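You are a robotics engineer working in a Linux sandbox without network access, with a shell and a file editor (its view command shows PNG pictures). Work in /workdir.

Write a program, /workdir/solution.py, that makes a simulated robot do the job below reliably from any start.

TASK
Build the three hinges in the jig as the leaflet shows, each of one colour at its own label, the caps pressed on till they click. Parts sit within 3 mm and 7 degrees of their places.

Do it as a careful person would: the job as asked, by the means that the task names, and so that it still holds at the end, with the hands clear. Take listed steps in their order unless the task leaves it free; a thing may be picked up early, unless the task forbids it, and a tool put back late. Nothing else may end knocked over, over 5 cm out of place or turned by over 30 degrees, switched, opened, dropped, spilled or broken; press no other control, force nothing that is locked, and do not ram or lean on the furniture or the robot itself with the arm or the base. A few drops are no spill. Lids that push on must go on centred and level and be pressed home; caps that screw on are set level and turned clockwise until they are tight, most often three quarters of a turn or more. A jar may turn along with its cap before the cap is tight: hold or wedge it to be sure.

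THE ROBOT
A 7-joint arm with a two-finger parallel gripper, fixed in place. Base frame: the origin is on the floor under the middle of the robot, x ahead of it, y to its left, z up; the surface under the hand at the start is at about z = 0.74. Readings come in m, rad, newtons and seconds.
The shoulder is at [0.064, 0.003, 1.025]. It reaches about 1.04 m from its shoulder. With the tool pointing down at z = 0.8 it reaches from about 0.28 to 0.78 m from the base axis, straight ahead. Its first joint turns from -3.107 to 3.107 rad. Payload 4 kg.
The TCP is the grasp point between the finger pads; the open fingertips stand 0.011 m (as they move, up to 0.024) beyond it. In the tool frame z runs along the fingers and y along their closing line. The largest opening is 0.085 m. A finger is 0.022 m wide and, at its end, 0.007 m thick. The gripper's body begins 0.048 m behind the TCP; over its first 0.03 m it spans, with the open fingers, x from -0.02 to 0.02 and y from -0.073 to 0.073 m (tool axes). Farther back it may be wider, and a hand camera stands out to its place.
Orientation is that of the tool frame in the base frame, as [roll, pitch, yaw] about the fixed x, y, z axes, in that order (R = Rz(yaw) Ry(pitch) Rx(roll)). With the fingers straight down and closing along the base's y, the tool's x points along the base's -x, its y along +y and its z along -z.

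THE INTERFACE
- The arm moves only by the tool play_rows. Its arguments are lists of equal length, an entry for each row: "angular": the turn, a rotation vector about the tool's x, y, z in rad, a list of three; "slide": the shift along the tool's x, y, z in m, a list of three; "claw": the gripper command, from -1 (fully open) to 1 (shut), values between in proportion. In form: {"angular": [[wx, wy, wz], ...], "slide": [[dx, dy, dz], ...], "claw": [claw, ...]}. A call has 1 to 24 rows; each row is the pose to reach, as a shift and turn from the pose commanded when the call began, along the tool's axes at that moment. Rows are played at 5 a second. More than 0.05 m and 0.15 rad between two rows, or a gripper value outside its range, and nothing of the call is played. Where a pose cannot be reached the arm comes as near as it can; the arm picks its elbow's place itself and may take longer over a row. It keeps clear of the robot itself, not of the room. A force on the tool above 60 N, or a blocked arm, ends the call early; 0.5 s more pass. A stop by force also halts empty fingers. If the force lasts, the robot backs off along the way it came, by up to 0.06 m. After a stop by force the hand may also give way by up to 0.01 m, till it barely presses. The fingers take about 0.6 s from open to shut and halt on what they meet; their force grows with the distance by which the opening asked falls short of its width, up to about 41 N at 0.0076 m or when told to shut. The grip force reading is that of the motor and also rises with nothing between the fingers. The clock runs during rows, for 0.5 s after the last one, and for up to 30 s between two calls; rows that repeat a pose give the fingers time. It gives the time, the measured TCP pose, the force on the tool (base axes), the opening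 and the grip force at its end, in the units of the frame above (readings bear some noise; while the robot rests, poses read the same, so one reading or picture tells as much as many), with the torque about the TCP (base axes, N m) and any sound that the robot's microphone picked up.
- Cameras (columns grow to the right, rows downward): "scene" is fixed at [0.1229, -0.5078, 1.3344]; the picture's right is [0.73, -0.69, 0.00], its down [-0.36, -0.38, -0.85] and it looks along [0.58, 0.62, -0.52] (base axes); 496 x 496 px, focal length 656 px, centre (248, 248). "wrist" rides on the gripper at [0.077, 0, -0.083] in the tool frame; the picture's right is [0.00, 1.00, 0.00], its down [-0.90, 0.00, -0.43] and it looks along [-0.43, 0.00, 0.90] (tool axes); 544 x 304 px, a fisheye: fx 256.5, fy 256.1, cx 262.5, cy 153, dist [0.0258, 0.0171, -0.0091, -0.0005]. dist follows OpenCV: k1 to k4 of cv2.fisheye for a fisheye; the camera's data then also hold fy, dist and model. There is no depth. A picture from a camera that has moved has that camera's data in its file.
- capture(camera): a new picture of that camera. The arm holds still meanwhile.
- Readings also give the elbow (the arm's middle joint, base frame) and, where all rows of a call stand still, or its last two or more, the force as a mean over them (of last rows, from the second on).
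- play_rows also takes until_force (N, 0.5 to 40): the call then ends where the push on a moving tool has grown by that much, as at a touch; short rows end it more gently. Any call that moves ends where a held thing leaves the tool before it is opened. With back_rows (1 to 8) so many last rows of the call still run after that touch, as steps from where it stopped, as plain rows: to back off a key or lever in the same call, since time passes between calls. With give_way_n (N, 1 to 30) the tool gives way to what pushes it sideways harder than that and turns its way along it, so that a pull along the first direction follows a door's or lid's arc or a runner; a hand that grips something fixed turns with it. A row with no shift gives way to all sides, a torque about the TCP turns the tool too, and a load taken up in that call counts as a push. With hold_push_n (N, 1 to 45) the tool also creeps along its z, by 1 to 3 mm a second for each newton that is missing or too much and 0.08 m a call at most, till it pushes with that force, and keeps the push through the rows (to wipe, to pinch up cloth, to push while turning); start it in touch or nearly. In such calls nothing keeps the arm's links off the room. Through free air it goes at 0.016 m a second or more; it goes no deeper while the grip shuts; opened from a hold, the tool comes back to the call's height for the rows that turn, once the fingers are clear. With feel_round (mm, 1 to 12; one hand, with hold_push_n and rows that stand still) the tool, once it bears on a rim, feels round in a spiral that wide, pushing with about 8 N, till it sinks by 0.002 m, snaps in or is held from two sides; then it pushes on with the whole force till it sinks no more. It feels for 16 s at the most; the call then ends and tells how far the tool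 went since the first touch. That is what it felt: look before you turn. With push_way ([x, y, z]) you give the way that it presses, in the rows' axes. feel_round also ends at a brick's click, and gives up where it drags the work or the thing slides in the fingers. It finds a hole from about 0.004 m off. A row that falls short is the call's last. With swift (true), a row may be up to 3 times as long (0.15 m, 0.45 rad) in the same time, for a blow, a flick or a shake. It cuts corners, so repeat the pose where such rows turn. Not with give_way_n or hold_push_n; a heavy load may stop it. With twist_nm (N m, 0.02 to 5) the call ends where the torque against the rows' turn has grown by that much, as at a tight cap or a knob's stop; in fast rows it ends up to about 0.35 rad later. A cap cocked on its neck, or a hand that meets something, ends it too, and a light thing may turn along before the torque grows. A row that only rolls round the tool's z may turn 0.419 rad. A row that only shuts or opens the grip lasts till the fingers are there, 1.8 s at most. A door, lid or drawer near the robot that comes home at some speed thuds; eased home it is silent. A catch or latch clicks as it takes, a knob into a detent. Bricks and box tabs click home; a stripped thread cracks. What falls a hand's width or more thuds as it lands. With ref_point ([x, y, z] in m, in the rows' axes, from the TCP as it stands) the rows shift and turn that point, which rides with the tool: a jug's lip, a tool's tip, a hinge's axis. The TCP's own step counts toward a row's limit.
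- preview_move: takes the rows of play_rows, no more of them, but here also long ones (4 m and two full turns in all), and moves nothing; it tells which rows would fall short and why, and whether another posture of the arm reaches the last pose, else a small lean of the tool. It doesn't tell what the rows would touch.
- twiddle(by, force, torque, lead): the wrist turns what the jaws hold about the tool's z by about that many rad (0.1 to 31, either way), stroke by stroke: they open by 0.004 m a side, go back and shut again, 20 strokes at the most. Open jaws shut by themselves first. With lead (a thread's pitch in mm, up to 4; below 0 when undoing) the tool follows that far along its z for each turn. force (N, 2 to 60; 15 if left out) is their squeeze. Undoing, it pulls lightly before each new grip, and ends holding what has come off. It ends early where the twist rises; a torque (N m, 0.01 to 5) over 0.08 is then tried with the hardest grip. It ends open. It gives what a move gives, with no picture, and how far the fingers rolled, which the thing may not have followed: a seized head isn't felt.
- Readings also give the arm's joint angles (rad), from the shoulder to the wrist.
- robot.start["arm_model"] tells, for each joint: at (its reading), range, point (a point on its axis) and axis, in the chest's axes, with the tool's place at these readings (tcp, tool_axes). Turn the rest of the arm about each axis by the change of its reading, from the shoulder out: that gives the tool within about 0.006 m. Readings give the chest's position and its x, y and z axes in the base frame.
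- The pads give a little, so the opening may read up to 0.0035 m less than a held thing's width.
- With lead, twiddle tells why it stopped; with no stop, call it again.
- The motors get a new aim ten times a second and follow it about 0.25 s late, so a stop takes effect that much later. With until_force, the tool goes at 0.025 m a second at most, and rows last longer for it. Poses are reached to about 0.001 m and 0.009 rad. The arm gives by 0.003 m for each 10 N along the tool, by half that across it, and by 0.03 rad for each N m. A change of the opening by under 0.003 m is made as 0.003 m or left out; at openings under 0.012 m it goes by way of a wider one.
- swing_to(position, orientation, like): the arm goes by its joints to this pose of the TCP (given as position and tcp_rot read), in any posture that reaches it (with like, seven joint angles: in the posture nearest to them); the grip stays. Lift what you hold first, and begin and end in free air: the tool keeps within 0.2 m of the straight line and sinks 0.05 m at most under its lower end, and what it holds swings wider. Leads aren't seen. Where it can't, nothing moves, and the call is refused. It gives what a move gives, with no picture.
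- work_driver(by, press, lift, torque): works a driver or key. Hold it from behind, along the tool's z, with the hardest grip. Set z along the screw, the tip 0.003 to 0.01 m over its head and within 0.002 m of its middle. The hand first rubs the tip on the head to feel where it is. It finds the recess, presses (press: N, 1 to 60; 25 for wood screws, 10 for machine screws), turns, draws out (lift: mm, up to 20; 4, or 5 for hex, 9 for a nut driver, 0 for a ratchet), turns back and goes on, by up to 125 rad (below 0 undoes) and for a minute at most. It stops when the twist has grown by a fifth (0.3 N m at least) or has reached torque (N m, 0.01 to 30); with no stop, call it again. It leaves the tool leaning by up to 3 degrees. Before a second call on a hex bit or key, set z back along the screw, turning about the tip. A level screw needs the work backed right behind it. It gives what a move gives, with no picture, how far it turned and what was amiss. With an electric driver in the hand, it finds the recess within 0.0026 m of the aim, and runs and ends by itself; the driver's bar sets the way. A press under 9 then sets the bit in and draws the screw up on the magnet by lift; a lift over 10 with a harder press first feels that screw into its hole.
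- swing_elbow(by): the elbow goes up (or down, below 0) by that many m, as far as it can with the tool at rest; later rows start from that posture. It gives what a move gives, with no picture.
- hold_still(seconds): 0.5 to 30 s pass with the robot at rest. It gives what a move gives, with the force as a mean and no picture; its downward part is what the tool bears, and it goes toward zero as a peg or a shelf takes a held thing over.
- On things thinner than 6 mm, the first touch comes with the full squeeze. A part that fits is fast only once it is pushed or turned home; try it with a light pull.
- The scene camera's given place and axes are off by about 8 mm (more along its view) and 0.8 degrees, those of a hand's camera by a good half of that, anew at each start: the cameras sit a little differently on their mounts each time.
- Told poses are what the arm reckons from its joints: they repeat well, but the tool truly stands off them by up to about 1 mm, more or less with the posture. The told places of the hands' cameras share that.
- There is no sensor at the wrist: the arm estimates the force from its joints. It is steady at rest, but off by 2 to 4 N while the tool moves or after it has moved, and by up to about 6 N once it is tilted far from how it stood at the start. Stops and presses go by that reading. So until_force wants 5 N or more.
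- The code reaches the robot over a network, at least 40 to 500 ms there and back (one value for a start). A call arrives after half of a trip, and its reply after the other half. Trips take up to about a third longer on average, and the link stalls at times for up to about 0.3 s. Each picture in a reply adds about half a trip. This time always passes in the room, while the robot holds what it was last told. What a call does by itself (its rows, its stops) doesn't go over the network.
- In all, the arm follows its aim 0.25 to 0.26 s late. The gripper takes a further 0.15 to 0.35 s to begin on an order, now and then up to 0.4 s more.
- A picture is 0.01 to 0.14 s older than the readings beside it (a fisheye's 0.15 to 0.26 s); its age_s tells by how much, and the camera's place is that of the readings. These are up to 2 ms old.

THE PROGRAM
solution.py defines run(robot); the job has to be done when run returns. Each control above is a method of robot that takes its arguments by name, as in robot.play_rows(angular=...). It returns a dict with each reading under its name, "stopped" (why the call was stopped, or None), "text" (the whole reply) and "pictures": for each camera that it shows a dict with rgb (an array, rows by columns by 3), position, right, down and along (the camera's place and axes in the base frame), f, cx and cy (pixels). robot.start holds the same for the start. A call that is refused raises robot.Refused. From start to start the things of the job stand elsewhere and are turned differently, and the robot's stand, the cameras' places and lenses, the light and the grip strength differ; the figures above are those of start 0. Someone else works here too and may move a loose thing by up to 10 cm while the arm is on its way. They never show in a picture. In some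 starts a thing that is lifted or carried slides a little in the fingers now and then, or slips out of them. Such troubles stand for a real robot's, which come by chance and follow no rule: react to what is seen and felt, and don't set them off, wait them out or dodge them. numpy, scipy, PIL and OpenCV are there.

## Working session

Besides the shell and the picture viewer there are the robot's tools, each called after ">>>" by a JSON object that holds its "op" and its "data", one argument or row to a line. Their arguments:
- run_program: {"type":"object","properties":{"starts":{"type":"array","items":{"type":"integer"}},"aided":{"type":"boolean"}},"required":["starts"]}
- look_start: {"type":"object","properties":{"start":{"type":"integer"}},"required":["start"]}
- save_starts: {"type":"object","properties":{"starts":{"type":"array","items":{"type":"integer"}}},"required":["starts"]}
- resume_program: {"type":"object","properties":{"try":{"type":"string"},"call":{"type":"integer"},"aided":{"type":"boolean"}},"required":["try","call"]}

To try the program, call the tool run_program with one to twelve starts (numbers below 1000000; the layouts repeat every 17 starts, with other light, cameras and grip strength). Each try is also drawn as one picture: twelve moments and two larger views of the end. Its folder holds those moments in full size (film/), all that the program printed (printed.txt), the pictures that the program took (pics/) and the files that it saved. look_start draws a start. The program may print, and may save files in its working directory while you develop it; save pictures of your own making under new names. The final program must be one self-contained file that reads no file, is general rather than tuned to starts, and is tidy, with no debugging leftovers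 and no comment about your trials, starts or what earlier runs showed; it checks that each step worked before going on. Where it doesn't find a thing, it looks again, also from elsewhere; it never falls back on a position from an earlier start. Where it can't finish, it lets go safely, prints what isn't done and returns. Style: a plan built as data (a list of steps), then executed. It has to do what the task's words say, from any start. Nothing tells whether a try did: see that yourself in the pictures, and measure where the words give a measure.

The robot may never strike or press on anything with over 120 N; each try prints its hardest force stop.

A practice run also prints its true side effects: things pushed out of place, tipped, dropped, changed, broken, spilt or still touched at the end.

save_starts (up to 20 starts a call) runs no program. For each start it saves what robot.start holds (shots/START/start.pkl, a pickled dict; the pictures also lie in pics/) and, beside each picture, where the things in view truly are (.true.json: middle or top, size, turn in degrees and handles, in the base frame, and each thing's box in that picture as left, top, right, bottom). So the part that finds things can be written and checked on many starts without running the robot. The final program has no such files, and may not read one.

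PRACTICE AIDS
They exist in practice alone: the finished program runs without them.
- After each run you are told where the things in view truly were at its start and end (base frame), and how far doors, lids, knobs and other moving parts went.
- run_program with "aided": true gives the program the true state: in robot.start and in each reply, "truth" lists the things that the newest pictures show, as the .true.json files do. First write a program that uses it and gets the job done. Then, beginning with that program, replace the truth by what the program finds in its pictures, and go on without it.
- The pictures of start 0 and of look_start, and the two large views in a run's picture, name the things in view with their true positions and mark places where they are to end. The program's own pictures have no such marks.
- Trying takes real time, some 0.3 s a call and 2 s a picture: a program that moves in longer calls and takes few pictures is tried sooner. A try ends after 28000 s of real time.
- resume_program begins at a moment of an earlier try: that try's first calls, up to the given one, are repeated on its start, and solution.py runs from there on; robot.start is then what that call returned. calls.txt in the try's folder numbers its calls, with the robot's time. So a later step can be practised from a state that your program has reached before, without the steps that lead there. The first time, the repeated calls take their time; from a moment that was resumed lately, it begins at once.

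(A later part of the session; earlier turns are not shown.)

View /workdir/tmp/a.png

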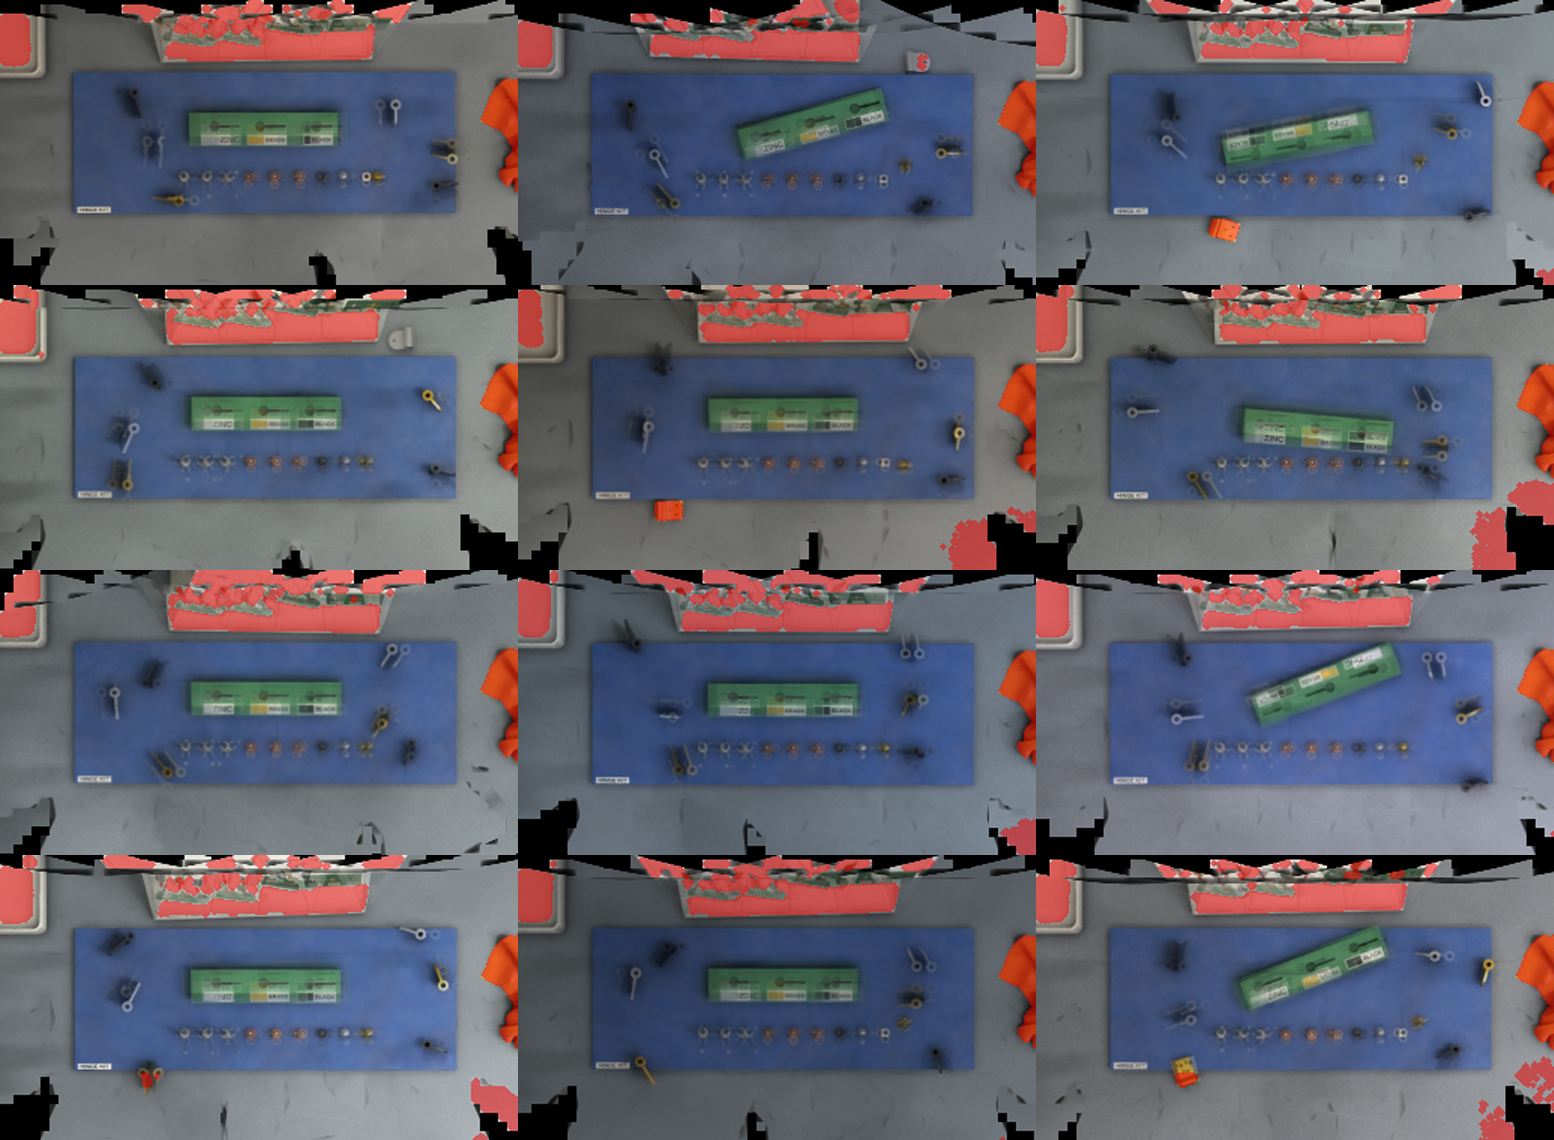

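```bash
cd /workdir; ls; ls src dev tmp | head -120; wc -l src/*.py; cat dev/build.sh
```

```text
dev
pics
runs
shots
solution.py
src
start0
tmp
dev:
build.sh
g2.py
g3.py
lib0.py
m1.py
m2.py
main.py
meas.py
show.py
t1.py
t2.py
util.py
v1.py
v2.py
v3.py
v4.py

src:
a_geometry.py
c_arm.py
d_vision.py

tmp:
H17.pkl
H21.pkl
H22.pkl
H23.pkl
H24.pkl
H25.pkl
H26.pkl
H28.pkl
H29.pkl
H30.pkl
H31.pkl
H33.pkl
a.png
a2.png
b.png
c.png
g.py
k.py
m1.pkl
m2.pkl
o1
o2
  293 src/a_geometry.py
  121 src/c_arm.py
  284 src/d_vision.py
  698 total
#!/bin/bash
cd /workdir; cat src/*.py > dev/main.py; cat dev/main.py "$@" > solution.py
```

```bash
cd /workdir; cat src/a_geometry.py
```

```text
"""Builds three hinges in their jig, in the order of the leaflet.

The parts are found by fitting edge models to pictures of the wrist camera.
Lengths are in millimetres and angles in radians; a pose is a 4 x 4 matrix, in
the base frame unless it is said otherwise.
"""
import itertools
import math
from collections import namedtuple

import cv2
import numpy as np
from numpy.linalg import inv, norm
from scipy import ndimage
from scipy.spatial.transform import Rotation

PI = math.pi
UP = np.array([0.0, 0.0, 1.0])


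class Trouble(Exception):
    """An action did not work; the step may be tried again."""


# ---------------------------------------------------------------- poses

def pose(rotation=np.eye(3), place=(0, 0, 0)):
    matrix = np.eye(4)
    matrix[:3, :3] = rotation
    matrix[:3, 3] = place
    return matrix


def shift(x=0.0, y=0.0, z=0.0):
    return pose(place=(x, y, z))


def turn(axis, angle):
    i, j = {'x': (1, 2), 'y': (2, 0), 'z': (0, 1)}[axis]
    matrix = np.eye(4)
    matrix[i, i] = matrix[j, j] = math.cos(angle)
    matrix[j, i], matrix[i, j] = math.sin(angle), -math.sin(angle)
    return matrix


def twist(step):
    """The pose of a shift and a rotation vector."""
    return pose(Rotation.from_rotvec(step[3:]).as_matrix(), step[:3])


def untwist(matrix):
    return np.r_[matrix[:3, 3], Rotation.from_matrix(matrix[:3, :3]).as_rotvec()]


def moved(matrix, points):
    return np.asarray(points, float) @ matrix[:3, :3].T + matrix[:3, 3]


def unit(vectors):
    return vectors / (norm(vectors, axis=-1, keepdims=True) + 1e-12)


def angle_between(a, b):
    return math.acos(np.clip(unit(a) @ unit(b), -1, 1))


def bearing(vector):
    return math.atan2(vector[1], vector[0])


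def spread(low, high, spacing):
    return np.linspace(low, high, max(2, math.ceil((high - low) / spacing) + 1))


def lattice(xs, ys, zs):
    return np.stack(np.meshgrid(xs, ys, zs, indexing='ij'), -1).reshape(-1, 3).astype(float)


# ---------------------------------------------------------------- shapes
# An edge is an array with a row (point, direction) for each sample of it.

def line(start, end, spacing=1.5):
    start, end = np.array(start, float), np.array(end, float)
    count = max(1, round(norm(end - start) / spacing))
    points = start + np.outer((np.arange(count) + 0.5) / count, end - start)
    return np.c_[points, np.tile(unit(end - start), (count, 1))]


def ring(radius, frame=np.eye(4), spacing=1.5):
    angles = np.linspace(0, 2 * PI, round(2 * PI * radius / spacing), endpoint=False)
    cos, sin, zero = np.cos(angles), np.sin(angles), 0 * angles
    return carried(frame, np.c_[radius * cos, radius * sin, zero, -sin, cos, zero])


def outline(xs, ys, z, spacing):
    corners = [(xs[i], ys[j], z) for i, j in ((0, 0), (1, 0), (1, 1), (0, 1))]
    return np.vstack([line(corners[i - 1], corners[i], spacing) for i in range(4)])


def carried(frame, edge):
    return np.c_[moved(frame, edge[:, :3]), edge[:, 3:] @ frame[:3, :3].T]


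def slab_span(starts, ways, low, high):
    """Where rays enter and leave the space between two parallel planes."""
    ways = np.where(abs(ways) < 1e-9, 1e-9, ways)
    a, b = (low - starts) / ways, (high - starts) / ways
    return np.minimum(a, b), np.maximum(a, b)


def round_span(starts, ways, radius):
    """Where rays enter and leave a circle or a ball about the origin."""
    a, b = (ways ** 2).sum(1) + 1e-12, (starts * ways).sum(1)
    root = np.sqrt(np.maximum(b * b - a * ((starts ** 2).sum(1) - radius ** 2), 0))
    return (-b - root) / a, (-b + root) / a


class Box:
    def __init__(self, xs, ys, zs):
        self.low, self.high = np.sort(np.array([xs, ys, zs], float)).T

    def distance(self, points):
        excess = np.maximum(self.low - points, points - self.high)
        return norm(np.maximum(excess, 0), axis=1) + np.minimum(excess.max(1), 0)

    def span(self, starts, ways, swell):
        enter, leave = slab_span(starts, ways, self.low - swell, self.high + swell)
        return enter.max(1), leave.min(1)

    def corners(self):
        return lattice(*zip(self.low, self.high))

    def edges(self, eye, spacing):
        pairs = itertools.combinations(self.corners(), 2)
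        return np.vstack([line(a, b, spacing) for a, b in pairs if (a != b).sum() == 1])

    def skin(self, spacing):
        points = lattice(*[spread(a, b, spacing) for a, b in zip(self.low, self.high)])
        return points[self.distance(points) > -0.01]


class Rod:
    """A cylinder along the z axis of its frame."""

    def __init__(self, radius, low, high, frame=np.eye(4)):
        self.radius, self.low, self.high = radius, low, high
        self.frame, self.inverse = frame, inv(frame)

    def distance(self, points):
        x, y, z = moved(self.inverse, points).T
        return np.maximum(np.hypot(x, y) - self.radius, np.maximum(self.low - z, z - self.high))

    def span(self, starts, ways, swell):
        starts, ways = moved(self.inverse, starts), ways @ self.frame[:3, :3]
        side = round_span(starts[:, :2], ways[:, :2], self.radius + swell)
        ends = slab_span(starts[:, 2], ways[:, 2], self.low - swell, self.high + swell)
        return np.maximum(side[0], ends[0]), np.minimum(side[1], ends[1])

    def edges(self, eye, spacing):
        eye = moved(self.inverse, eye)
        edges = [ring(self.radius, shift(z=z), spacing) for z in (self.low, self.high)]
        if norm(eye[:2]) > self.radius:
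            for sign in (-1, 1):
                angle = bearing(eye) + sign * math.acos(self.radius / norm(eye[:2]))
                x, y = self.radius * math.cos(angle), self.radius * math.sin(angle)
                edges.append(line((x, y, self.low), (x, y, self.high), spacing))
        return carried(self.frame, np.vstack(edges))

    def skin(self, spacing):
        rings = [ring(self.radius, shift(z=z), spacing) for z in spread(self.low, self.high, spacing)]
        return moved(self.frame, np.vstack(rings)[:, :3])


class Ball:
    def __init__(self, radius, height):
        self.radius, self.centre = radius, height * UP

    def distance(self, points):
        return norm(points - self.centre, axis=1) - self.radius

    def span(self, starts, ways, swell):
        return round_span(starts - self.centre, ways, self.radius + swell)

    def edges(self, eye, spacing):
        sight = eye - self.centre
        facing = turn('z', bearing(sight)) @ turn('y', angle_between(sight, UP))
        lift = self.radius ** 2 / norm(sight)
        frame = shift(*self.centre) @ facing @ shift(z=lift)
        return ring(math.sqrt(self.radius ** 2 - lift ** 2), frame, spacing)

    def skin(self, spacing):
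        return self.centre + self.radius * unit(Box(*[(-1, 1)] * 3).skin(spacing / self.radius))


class Shape:
    """Solids, and marks on their faces such as the mouths of holes."""

    def __init__(self, solids, marks=(), spacing=1.5):
        self.solids, self.marks, self.spacing = list(solids), list(marks), spacing
        self.skin = np.vstack([solid.skin(2.5 * spacing) for solid in solids])
        low, high = self.skin.min(0), self.skin.max(0)
        self.bounds, self.middle = Box(*zip(low, high)), (low + high) / 2
        self.radius = norm(high - low) / 2

    def __add__(self, other):
        return Shape(self.solids + other.solids, self.marks + other.marks)

    def distance(self, points):
        return np.min([solid.distance(points) for solid in self.solids], 0)

    def hides(self, points, eye, swell=-0.06):
        """Which of the points the shape hides from the eye."""
        ways = unit(eye - points)
        hidden = np.zeros(len(points), bool)
        for solid in self.solids:
            enter, leave = solid.span(points, ways, swell)
            hidden |= leave > np.maximum(enter, 0) + 0.2
        return hidden

    def edges(self, eye):
        """The edges that the eye can see."""
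        edges = list(self.marks)
        for solid in self.solids:
            edge = solid.edges(eye, self.spacing)
            for other in self.solids:
                if other is not solid:
                    edge = edge[other.distance(edge[:, :3]) > 0.03]
            edges.append(edge)
        edges = np.vstack(edges)
        return edges[~self.hides(edges[:, :3], eye)]


def leaf_marks(half, holes):
    """Screw holes, countersunk on one face, and the seams of plate and knuckle."""
    marks = [line((8.55, y, 0), (8.55, y, LEAF_HEIGHT)) for y in (-half, half)]
    for (x, z), (y, radius) in itertools.product(holes, ((half, 2.2), (-half, 4.0))):
        marks.append(ring(radius, shift(x, y, z) @ turn('x', PI / 2)))
    return marks


def jig_marks():
    """The keyhole pockets and their labels."""
    marks = []
    for pocket in POCKETS:
        keyhole = np.vstack([ring(9.25, shift(z=POCKET_DEPTH), 2.5), outline((0, 46), (-2.65, 2.65), POCKET_DEPTH, 2.5)])
        in_slot = (keyhole[:, 0] > 0) & (abs(keyhole[:, 1]) < 2.6) & (keyhole[:, 0] < 10)
        keyhole = keyhole[~in_slot & (norm(keyhole[:, :2], axis=1) > 9.2)]
        label = outline((-23.3, 47), (-33, -14.7), POCKET_DEPTH, 4)
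        marks += [carried(pocket, keyhole), carried(pocket, label)]
    return marks


# A part's frame has its origin in the middle of the lower end, z along the
# hinge's axis and x along a leaf's plate.
KNUCKLE, LEAF_HEIGHT, BORE = 8.8, 36.0, 4.1
TABLE_HEIGHT, BOARD_THICKNESS, JIG_HEIGHT, POCKET_DEPTH = 740.0, 10.0, 22.0, 12.0
POCKETS = [shift(x, 6, JIG_HEIGHT - POCKET_DEPTH) for x in (-105, -5, 95)]
SHAPES = {
    'square leaf': Shape(
        [Rod(KNUCKLE, 0, LEAF_HEIGHT), Box((0, 44.8), (-2.25, 2.25), (0, LEAF_HEIGHT))],
        [ring(BORE, shift(z=LEAF_HEIGHT))] + leaf_marks(2.25, [(20, 18), (34, 9), (34, 27)])),
    'round leaf': Shape(
        [Rod(KNUCKLE, 0, LEAF_HEIGHT), Box((0, 21.7), (-2.1, 2.1), (0, LEAF_HEIGHT)),
         Rod(18, -2.1, 2.1, shift(21.7, 0, 18) @ turn('x', PI / 2))],
        [ring(BORE), ring(BORE, shift(z=LEAF_HEIGHT))] + leaf_marks(2.1, [(29, 18)])),
    'pin': Shape([Rod(3.9, 1, 52), Rod(2.9, 0, 53)]),
    'washer': Shape([Rod(KNUCKLE, 0, 5)], [ring(4.45), ring(4.45, shift(z=5))]),
    'cap': Shape([Rod(4, 0, 6.7), Rod(8.75, 6.7, 14.3), Ball(8.75, 14.3)]),
    'pin holder': Shape([Rod(8.5, -1, 15)], [ring(4.3, shift(z=15))]),
    'washer holder': Shape([Rod(6, -9, 0), Rod(3.2, 0, 7)]),
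    'cap holder': Shape([Rod(8.5, -1, 6.6)], [ring(4.3, shift(z=6.6))]),
    'jig': Shape([Box((-150, 150), (-30, 30), (0, JIG_HEIGHT))], jig_marks(), 3),
    'leaflet': Shape([Box((-201, 201), (0, 4), (0, 295))], spacing=5),
}
IN_HOLDER = {kind: SHAPES[kind] + SHAPES[kind + ' holder'] for kind in ('pin', 'washer', 'cap')}

# The ways in which parts rest: the pose on a floor at z = 0, the height of the
# outline that shows from above, and in how many directions it is looked for.
Rest = namedtuple('Rest', 'kind pose level turns holder')
ON_ITS_SIDE = turn('x', PI / 2)
RESTS = [
    Rest('square leaf', shift(), 36, 48, False),
    Rest('round leaf', shift(), 36, 48, False),
    Rest('square leaf', shift(z=KNUCKLE) @ turn('y', 0.147) @ ON_ITS_SIDE, 7, 48, False),
    Rest('round leaf', shift(z=KNUCKLE) @ turn('y', 0.169) @ ON_ITS_SIDE, 7, 48, False),
    Rest('pin', shift(z=1), 16, 1, True),
    Rest('pin', shift(z=3.9) @ ON_ITS_SIDE, 4, 48, False),
    Rest('washer', shift(z=9), 14, 1, True),
    Rest('washer', shift(), 5, 1, False),
    Rest('cap', shift(z=1), 15, 1, True),
    Rest('cap', shift(z=8.75) @ ON_ITS_SIDE, 8, 24, False),
    Rest('cap holder', shift(z=1), 8, 1, False),
]
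```

```bash
cd /workdir; cat src/c_arm.py
```

```text
# ---------------------------------------------------------------- the arm

WIDEST = 85.0
CAMERA = shift(77, 0, -83.3) @ turn('z', PI / 2) @ turn('x', -0.4446)
HAND_BODY = [
    Box((-20, 20), (-73, 73), (-78, -48)),      # knuckles of the fingers
    Box((-38, 38), (-42, 42), (-140, -78)),     # motor
    Box((38, 96), (-18, 18), (-120, -78)),      # camera
    Box((-60, -38), (-25, 25), (-140, -90)),    # socket
    Box((38, 82), (-46, 46), (-175, -135)),     # vision module
    Box((-46, 46), (-46, 46), (-355, -140)),    # wrist
]
LOWEST_JOINTS = np.array([-2.9, -0.6, -1, 0.36, -2.2, 0.3, -2.8])
HIGHEST_JOINTS = np.array([2.9, 2.0, 1, 2.4, 2.2, 1.95, 2.8])


def fingertip(opening):
    """How far the fingertips stand beyond the TCP."""
    return math.sqrt(57.5 ** 2 - (opening / 2 - 5.7) ** 2) - 33


def fingers(opening):
    """The two pads and then the links behind them, in the tool's frame."""
    tip, inner = fingertip(opening), opening / 2
    sections = ((11, 7.5, tip - 37.5, tip), (13.5, 17, tip - 40, tip - 21), (19.5, 31, -48, tip - 37))
    return [Box((-half, half), (side * inner, side * min(inner + thickness, 73)), (back, front))
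            for half, thickness, back, front in sections for side in (-1, 1)]


def pointing(heading, pitch):
    """Fingers down, the camera towards the heading, then pitched that way too."""
    return turn('z', heading) @ turn('y', -pitch) @ turn('x', PI)


class Arm:
    """Moves the tool, and knows what it reaches with the elbow up."""

    def __init__(self, robot):
        self.robot, self.claw = robot, -1.0
        model = robot.start['arm_model']
        chest = pose(np.array(robot.start['chest axes']).T, 1e3 * np.array(robot.start['chest position']))
        joints = moved(chest, 1e3 * np.array(model['point'] + [model['tcp']]))
        self.shoulder = np.r_[joints[0, :2], joints[1, 2]]
        self.links = [norm(joints[i + 2] - joints[i]) for i in (1, 3, 5)]
        self.note(robot.start, np.eye(4))

    def note(self, reply, aim):
        """Keeps the readings, and the commanded pose as far as they bear it out."""
        self.reply = reply
        self.at = pose(Rotation.from_euler('xyz', reply['tcp_rot']).as_matrix(), 1e3 * np.array(reply['position']))
        self.opening = 1e3 * reply['gripper_width']
        self.force = np.array(reply.get('mean force', reply['force']), float)
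        error = untwist(inv(aim) @ self.at)
        self.aim = pose((aim if norm(error[3:]) < 0.016 else self.at)[:3, :3],
                        (aim if norm(error[:3]) < 1.8 else self.at)[:3, 3])

    def joints(self, tool, slack=0.0):
        """The joint angles for a pose of the tool, or None if it is out of reach."""
        upper, fore, hand = self.links
        wrist = tool[:3, 3] - hand * tool[:3, 2] - self.shoulder
        cosine = (wrist @ wrist - upper ** 2 - fore ** 2) / (2 * upper * fore)
        elbow = math.acos(min(max(cosine, -1), 1))
        lean = angle_between(wrist, UP) - math.atan2(fore * math.sin(elbow), upper + fore * math.cos(elbow))
        rest = (turn('z', bearing(wrist)) @ turn('y', lean + elbow)).T @ tool
        angles = np.array([bearing(wrist), lean, 0, elbow, -bearing(rest[:3, 2]),
                           angle_between(rest[:3, 2], UP), math.atan2(rest[2, 1], rest[2, 0])])
        inside = (angles > LOWEST_JOINTS - slack) & (angles < HIGHEST_JOINTS + slack)
        return angles if inside.all() else None

    def tool_at(self, q):
        upper, fore, hand = [shift(z=length) for length in self.links]
        return (shift(*self.shoulder) @ turn('z', q[0]) @ turn('y', q[1]) @ upper @ turn('z', -q[2])
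                @ turn('y', q[3]) @ fore @ turn('z', -q[4]) @ turn('y', q[5]) @ hand @ turn('z', PI - q[6]))

    def strain(self, tool):
        """A cost that grows as the joints near their limits."""
        angles = self.joints(tool)
        if angles is None:
            return math.inf
        room = np.minimum(angles - LOWEST_JOINTS, HIGHEST_JOINTS - angles)
        return (np.maximum(1 - room / 0.35, 0) ** 2).sum() + 0.15 * angles[4] ** 2

    def play(self, poses, **options):
        """Plays the poses as rows, and tells whether the tool went all the way."""
        for first in range(0, len(poses), 24):
            batch = poses[first:first + 24]
            steps = np.array([untwist(inv(self.aim) @ row) for row in batch])
            reply = self.robot.play_rows(slide=(steps[:, :3] / 1e3).tolist(), angular=steps[:, 3:].tolist(),
                                         claw=[self.claw] * len(batch), **options)
            self.note(reply, batch[-1])
            if self.reply['stopped'] or 'out of reach' in self.reply['text']:
                return False
        return True

    def follow(self, path, stride, **options):
        """Plays rows along a path, which is a function from 0..1 to poses."""
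        marks = np.linspace(0, 1, 41)
        poses = [path(t) for t in marks]
        steps = np.array([untwist(inv(a) @ b) for a, b in zip(poses, poses[1:])])
        sizes = np.maximum(norm(steps[:, :3], axis=1) / stride, norm(steps[:, 3:], axis=1) / 0.115)
        rows = np.r_[0, np.cumsum(sizes + 1e-9)]
        stops = np.interp(np.linspace(0, rows[-1], math.ceil(rows[-1]) + 1)[1:], rows, marks)
        return self.play([path(t) for t in stops] + [poses[-1]], **options)

    def slide(self, goal, stride=20.0, **options):
        """Goes to the goal in a straight line."""
        start = self.aim
        way = untwist(inv(start) @ goal)
        return self.follow(lambda t: start @ twist(t * way), stride, **options)

    def swing(self, goal):
        """Goes to the goal by the joints, which also brings the elbow up."""
        reply = self.robot.swing_to(position=(goal[:3, 3] / 1e3).tolist(), like=self.joints(goal, 1).tolist(),
                                    orientation=Rotation.from_matrix(goal[:3, :3]).as_euler('xyz').tolist())
        self.note(reply, goal)

    def grip(self, opening):
        self.claw = float(np.clip(1 - 2 * opening / WIDEST, -1, 1))
        self.play([self.aim] * 5)
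```

```bash
cd /workdir; cat src/d_vision.py
```

```text
# ---------------------------------------------------------------- pictures

FAINT = 4.0     # grey levels per pixel of an edge that is only just told from grain


def sample(image, pixels, mode=cv2.INTER_LINEAR):
    """The image's values at an array of (column, row) places."""
    places = pixels.astype(np.float32).reshape(len(pixels), -1, 2)
    return cv2.remap(image, places, None, mode).reshape(*pixels.shape[:-1], -1)


def edge_field(image):
    """The direction across the edges, doubled, with a length near 1 on clear ones."""
    across, down = (cv2.Sobel(image, cv2.CV_32F, *order, scale=1 / 8) for order in ((1, 0), (0, 1)))
    aa, dd, ad = (across ** 2).sum(2), (down ** 2).sum(2), (across * down).sum(2)
    around = 0.5 * (aa + dd + cv2.GaussianBlur(aa + dd, (0, 0), 1.5))
    return np.dstack([aa - dd, 2 * ad]) / (around + FAINT ** 2)[..., None]


def doubled(normals):
    x, y = normals.T
    return np.c_[x * x - y * y, 2 * x * y]


class Thing:
    """Something on the bench. A part in its holder is seen together with it."""

    def __init__(self, kind, where, holder=False, shape=None):
        self.kind, self.pose, self.holder, self.own_shape = kind, where, holder, shape or SHAPES[kind]
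        self.colour, self.placed = None, False

    @property
    def shape(self):
        return IN_HOLDER[self.kind] if self.holder else self.own_shape

    @property
    def middle(self):
        return moved(self.pose, self.shape.middle)

    def points(self):
        return moved(self.pose, self.shape.skin)

    def distance(self, points):
        return self.shape.distance(moved(inv(self.pose), points))

    def hides(self, points, eye, swell=-0.06):
        inverse = inv(self.pose)
        return self.shape.hides(moved(inverse, points), moved(inverse, eye), swell)


class View:
    """A picture, with the places of the camera and the hand that go with it."""

    def __init__(self, picture, mount=np.eye(4), opening=None, doubt=1.0):
        self.picture, self.doubt = picture, doubt
        self.image = cv2.GaussianBlur(picture['rgb'].astype(np.float32), (0, 0), 0.6)
        self.field = edge_field(self.image)
        axes = np.array([picture[name] for name in ('right', 'down', 'along')]).T
        told = pose(Rotation.from_matrix(axes).as_matrix(), 1e3 * np.array(picture['position']))
        self.tool, self.camera = told @ inv(CAMERA), told @ mount
        self.hand = opening is not None and Thing('hand', self.tool, shape=Shape(fingers(opening), spacing=20))

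    @property
    def eye(self):
        return self.camera[:3, 3]

    def pixels(self, points):
        lens = self.picture
        x, y, z = ((points - self.eye) @ self.camera[:3, :3]).T
        off_axis = np.hypot(x, y) + 1e-9
        angle = np.minimum(np.arctan2(off_axis, z), 1.3)
        spread_out = angle * np.polyval([*lens['dist'][::-1], 1], angle ** 2) if 'dist' in lens else np.tan(angle)
        scale = spread_out / off_axis
        return np.c_[lens['cx'] + lens['f'] * scale * x, lens['cy'] + lens.get('fy', lens['f']) * scale * y]

    def sees(self, points):
        pixels = self.pixels(points)
        seen = ((pixels > 4) & (pixels < np.array(self.image.shape[1::-1]) - 5)).all(1)
        if self.hand:
            seen &= unit(points - self.eye) @ self.camera[:3, 2] > 0.6
            seen[seen] = ~self.hand.hides(points[seen], self.eye, self.doubt)
        return seen

    def trace(self, thing, scenery):
        """The thing's visible edges: points, pixels, normals, and pixels across per mm of shift."""
        edges = carried(thing.pose, thing.shape.edges(moved(inv(thing.pose), self.eye)))
        edges = edges[self.sees(edges[:, :3])]
        sight = unit(thing.middle - self.eye)
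        for other in scenery:
            aside = norm(np.cross(other.middle - self.eye, sight))
            if other is not thing and aside < other.shape.radius + thing.shape.radius:
                edges = edges[~other.hides(edges[:, :3], self.eye)]
        points = edges[:, :3]
        pixels = self.pixels(points)
        slopes = np.stack([self.pixels(points + 0.1 * axis) - pixels for axis in np.eye(3)], -1) / 0.1
        along = np.einsum('nij,nj->ni', slopes, edges[:, 3:])
        normals = unit(along)[:, ::-1] * (-1, 1)
        clear = norm(along, axis=1) > 0.25 * norm(slopes, axis=(1, 2))
        return points[clear], pixels[clear], normals[clear], np.einsum('ni,nij->nj', normals, slopes)[clear]

    def nearest_edges(self, pixels, normals, span):
        """How far along each normal the likeliest edge lies, and how clear it is (0..1)."""
        steps = np.arange(-span - 1, span + 1.01, 0.5)
        places = pixels[:, None] + normals[:, None] * steps[:, None]
        sideways = normals[:, None, ::-1] * (-1, 1)
        profile = sum(sample(self.image, places + k * sideways, cv2.INTER_CUBIC) for k in (-0.8, 0, 0.8)) / 3
        slope = norm(profile[:, 2:] - profile[:, :-2], axis=2)
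        before, here, after, steps = slope[:, :-2], slope[:, 1:-1], slope[:, 2:], steps[2:-2]
        appeal = ((here > before) & (here >= after)) * np.sqrt(here) * np.exp(-(steps / span) ** 2)
        best = np.arange(len(pixels)), appeal.argmax(1)
        before, here, after, found = before[best], here[best], after[best], appeal[best] > 0
        offsets = steps[best[1]] + found * 0.25 * (before - after) / np.minimum(before - 2 * here + after, -1e-6)
        return offsets, found * here ** 2 / (here ** 2 + (1.5 * FAINT) ** 2)

    def agreement(self, pixels, normals):
        """How well the picture shows edges with these normals at these pixels (-1..1)."""
        return np.clip((sample(self.field, pixels) * doubled(normals)).sum(-1), -1, 1)


# ---------------------------------------------------------------- fitting
# How far a fit may go: shifts along, then turns about, the axes of a frame.

RESTING = (6, 6, 0.01, 1e-4, 1e-4, 0.2)
LEVEL = (6, 6, 6, 1e-4, 1e-4, 0.2)
FREE = (6, 6, 6, 0.3, 0.3, 0.3)
MOUNT_PLAY = (5, 5, 5, 0.01, 0.01, 0.01)
Evidence = namedtuple('Evidence', 'share weight')


def levers(points, slopes, frame):
    """Pixels across the edges for each shift and turn of the points in a frame."""
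    return np.c_[slopes @ frame[:3, :3], np.cross(points - frame[:3, 3], slopes) @ frame[:3, :3]]


def fit(things, views, scenery, freedom, spans=(3, 2, 1.5, 1.5), frame=None, calibrate=False):
    """Moves the things, and when calibrating the camera on its mount, till the edges match.

    Returns the change of the mount.
    """
    frames = [shift(*thing.middle) if frame is None else frame for thing in things]
    starts, cameras = [thing.pose for thing in things], [view.camera for view in views]
    stiffness = np.r_[np.tile(freedom, len(things)), MOUNT_PLAY if calibrate else [1e-9] * 6] ** -2.0
    state = np.zeros(len(stiffness))
    for span in spans:
        system, pull = np.diag(stiffness), -stiffness * state
        for (i, thing), view in itertools.product(enumerate(things), views):
            points, pixels, normals, slopes = view.trace(thing, scenery)
            if len(points) < 8:
                continue
            offsets, clearness = view.nearest_edges(pixels, normals, span)
            weights = 3 * clearness / (1 + (offsets / (0.45 * span)) ** 2) ** 2
            weights[points[:, 2] < thing.points()[:, 2].min() + 1] *= 0.2    # shadows blur the foot
            rows = np.c_[levers(points, slopes, frames[i]), -levers(points, slopes, view.camera)]
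            index = np.r_[6 * i:6 * i + 6, -6:0]
            system[np.ix_(index, index)] += rows.T @ (rows * weights[:, None])
            pull[index] += rows.T @ (weights * offsets)
        state += np.linalg.solve(system, pull)
        for i, thing in enumerate(things):
            thing.pose = frames[i] @ twist(state[6 * i:6 * i + 6]) @ inv(frames[i]) @ starts[i]
        for view, camera in zip(views, cameras):
            view.camera = camera @ twist(state[-6:])
    return twist(state[-6:])


def align(thing, views, scenery, ranges, frame=None):
    """Tries a grid of shifts and turns, one range for each of the six, and keeps the best."""
    frame = shift(*thing.middle) if frame is None else frame
    steps = [np.linspace(-size, size, 2 * math.ceil(size / grain) + 1)
             for size, grain in zip(ranges, [0.9] * 3 + [0.045] * 3)]
    trials = np.array(list(itertools.product(*steps)))
    scores = -0.04 * ((trials / np.maximum(ranges, 1e-9)) ** 2).sum(1)
    for view in views:
        points, pixels, normals, slopes = view.trace(thing, scenery)
        if len(points) >= 8:
            across = trials @ levers(points, slopes, frame).T
            scores += view.agreement(pixels + normals * across[..., None], normals).mean(1)
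    thing.pose = frame @ twist(trials[scores.argmax()]) @ inv(frame) @ thing.pose


def evidence(thing, views, scenery):
    """The share of the thing's edges that the pictures bear out, and its weight in mm of edge."""
    marks = []
    for view in views:
        points, pixels, normals, _ = view.trace(thing, scenery)
        if len(points) >= 8:
            offsets, clearness = view.nearest_edges(pixels, normals, 1.5)
            marks.append(view.agreement(pixels, normals) * (clearness > 0) * np.exp(-(offsets / 1.1) ** 2))
    if not marks:
        return Evidence(0.0, 0.0)
    share = np.concatenate(marks).mean()
    return Evidence(share, (share - 0.22) * thing.shape.spacing * np.mean([len(m) for m in marks]))


def best_views(point, views, count):
    """The nearest views that show the point."""
    return sorted((view for view in views if view.sees(point[None])[0]), key=lambda view: norm(view.eye - point))[:count]


def paint(points, views, scenery=()):
    """The typical red, green and blue of the points."""
    colours = [np.zeros((1, 3))]
    for view in views:
        seen = points[view.sees(points)]
        for thing in scenery:
            seen = seen[~thing.hides(seen, view.eye)]
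        if len(seen):
            colours.append(sample(view.image, view.pixels(seen)))
    return np.median(np.vstack(colours), 0) + 1


def upper_side(thing):
    """Points on the thing as it is seen from above, away from its outline."""
    radius = thing.shape.radius
    xs = np.arange(-radius, radius, 1.0)
    starts = thing.middle + lattice(xs, xs, [100])
    local, down = moved(inv(thing.pose), starts), np.tile(-thing.pose[2, :3], (len(starts), 1))
    spans = [solid.span(local, down, 0) for solid in thing.own_shape.solids]
    depth = np.min([np.where(leave > enter, enter, np.inf) for enter, leave in spans], 0)
    inside = ndimage.binary_erosion(np.isfinite(depth).reshape(len(xs), -1), iterations=2).ravel()
    return starts[inside] - np.outer(depth[inside], UP)


# ---------------------------------------------------------------- searching

class Chart:
    """The pictures redrawn from straight above, over a rectangle of the bench."""

    def __init__(self, views, frame, half_length, half_width, spacing=1.3):
        self.views, self.frame, self.spacing = views, pose(frame[:3, :3], frame[:3, 3] * (1, 1, 0)), spacing
        xs, ys = np.arange(-half_length, half_length, spacing), np.arange(-half_width, half_width, spacing)
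        self.places = moved(self.frame, lattice(xs, ys, [0])).reshape(len(xs), len(ys), 3).swapaxes(0, 1)
        self.fields = {}

    def blend(self, height, transform=np.asarray):
        """A mean of the pictures at this height that favours those from above, and where there is one."""
        coarse = cv2.resize(self.places, None, fx=1 / 6, fy=1 / 6, interpolation=cv2.INTER_AREA) + height * UP
        points, total, weights = coarse.reshape(-1, 3), 0, 1e-9
        for view in self.views:
            weight = view.sees(points) * np.maximum(unit(view.eye - points)[:, 2], 0) ** 12
            if weight.any():
                pixels = view.pixels(self.places.reshape(-1, 3) + height * UP).reshape(*self.places.shape[:2], 2)
                weight = cv2.resize(weight.reshape(coarse.shape[:2]), pixels.shape[1::-1])[..., None]
                total, weights = total + weight * transform(sample(view.image, pixels)), weights + weight
        return (total / weights).astype(np.float32), weights[..., 0] > 1e-7

    def largest(self, mask):
        """The places that make up the largest patch of the mask."""
        labels, _ = ndimage.label(ndimage.binary_closing(ndimage.binary_opening(mask, iterations=2), iterations=2))
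        return self.places[(labels > 0) & (labels == np.bincount(labels[labels > 0], minlength=1).argmax())]

    def rectangle(self, height, test):
        """The pose, length and width of the largest patch whose colours pass the test."""
        colours, seen = self.blend(height)
        places = self.largest(seen & test(*colours.transpose(2, 0, 1)))
        if not len(places):
            return shift(), 0, 0
        (x, y), (length, width), degrees = cv2.minAreaRect(places[:, :2].astype(np.float32))
        yaw = math.radians(degrees) + (PI / 2 if length < width else 0)
        return shift(x, y, height) @ turn('z', yaw), max(length, width), min(length, width)

    def matches(self, shape, rest, floor, level, turns):
        """Poses at which the shape's outline, level mm above the floor, shows, with their scores."""
        height = 4 * round((floor + level) / 4)
        if height not in self.fields:
            self.fields[height] = cv2.GaussianBlur(self.blend(height, edge_field)[0], (0, 0), 0.6)
        middle = moved(rest, shape.middle) * (1, 1, 0)
        rest = shift(*-middle) @ rest
        edges = carried(rest, shape.edges(moved(inv(rest), 280 * UP)))
        edges = edges[(abs(edges[:, 2] - level) < 5.5) & (abs(edges[:, 5]) < 0.6)]
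        reach = math.ceil(norm(edges[:, :2], axis=1).max() / self.spacing) + 1
        field = cv2.copyMakeBorder(self.fields[height], *[reach] * 4, cv2.BORDER_CONSTANT)
        best, yaws = np.zeros((2, *self.places.shape[:2]))
        for yaw in np.linspace(0, 2 * PI, turns, endpoint=False):
            edge = carried(turn('z', yaw), edges)
            columns, rows = np.round(edge[:, :2] / self.spacing).astype(int).T + reach
            template = np.zeros((2 * reach + 1, 2 * reach + 1, 2), np.float32)
            np.add.at(template, (rows, columns), -doubled(unit(edge[:, 3:5])) / len(edge))
            score = cv2.matchTemplate(field, template, cv2.TM_CCORR)
            yaws[score > best], best = yaw, np.maximum(score, best)
        peaks = (best == ndimage.maximum_filter(best, 11)) & (best > 0.2)
        return [(best[i, j], shift(*self.places[i, j] + floor * UP) @ pose(self.frame[:3, :3]) @ turn('z', yaws[i, j]) @ rest)
                for i, j in np.argwhere(peaks)]
```

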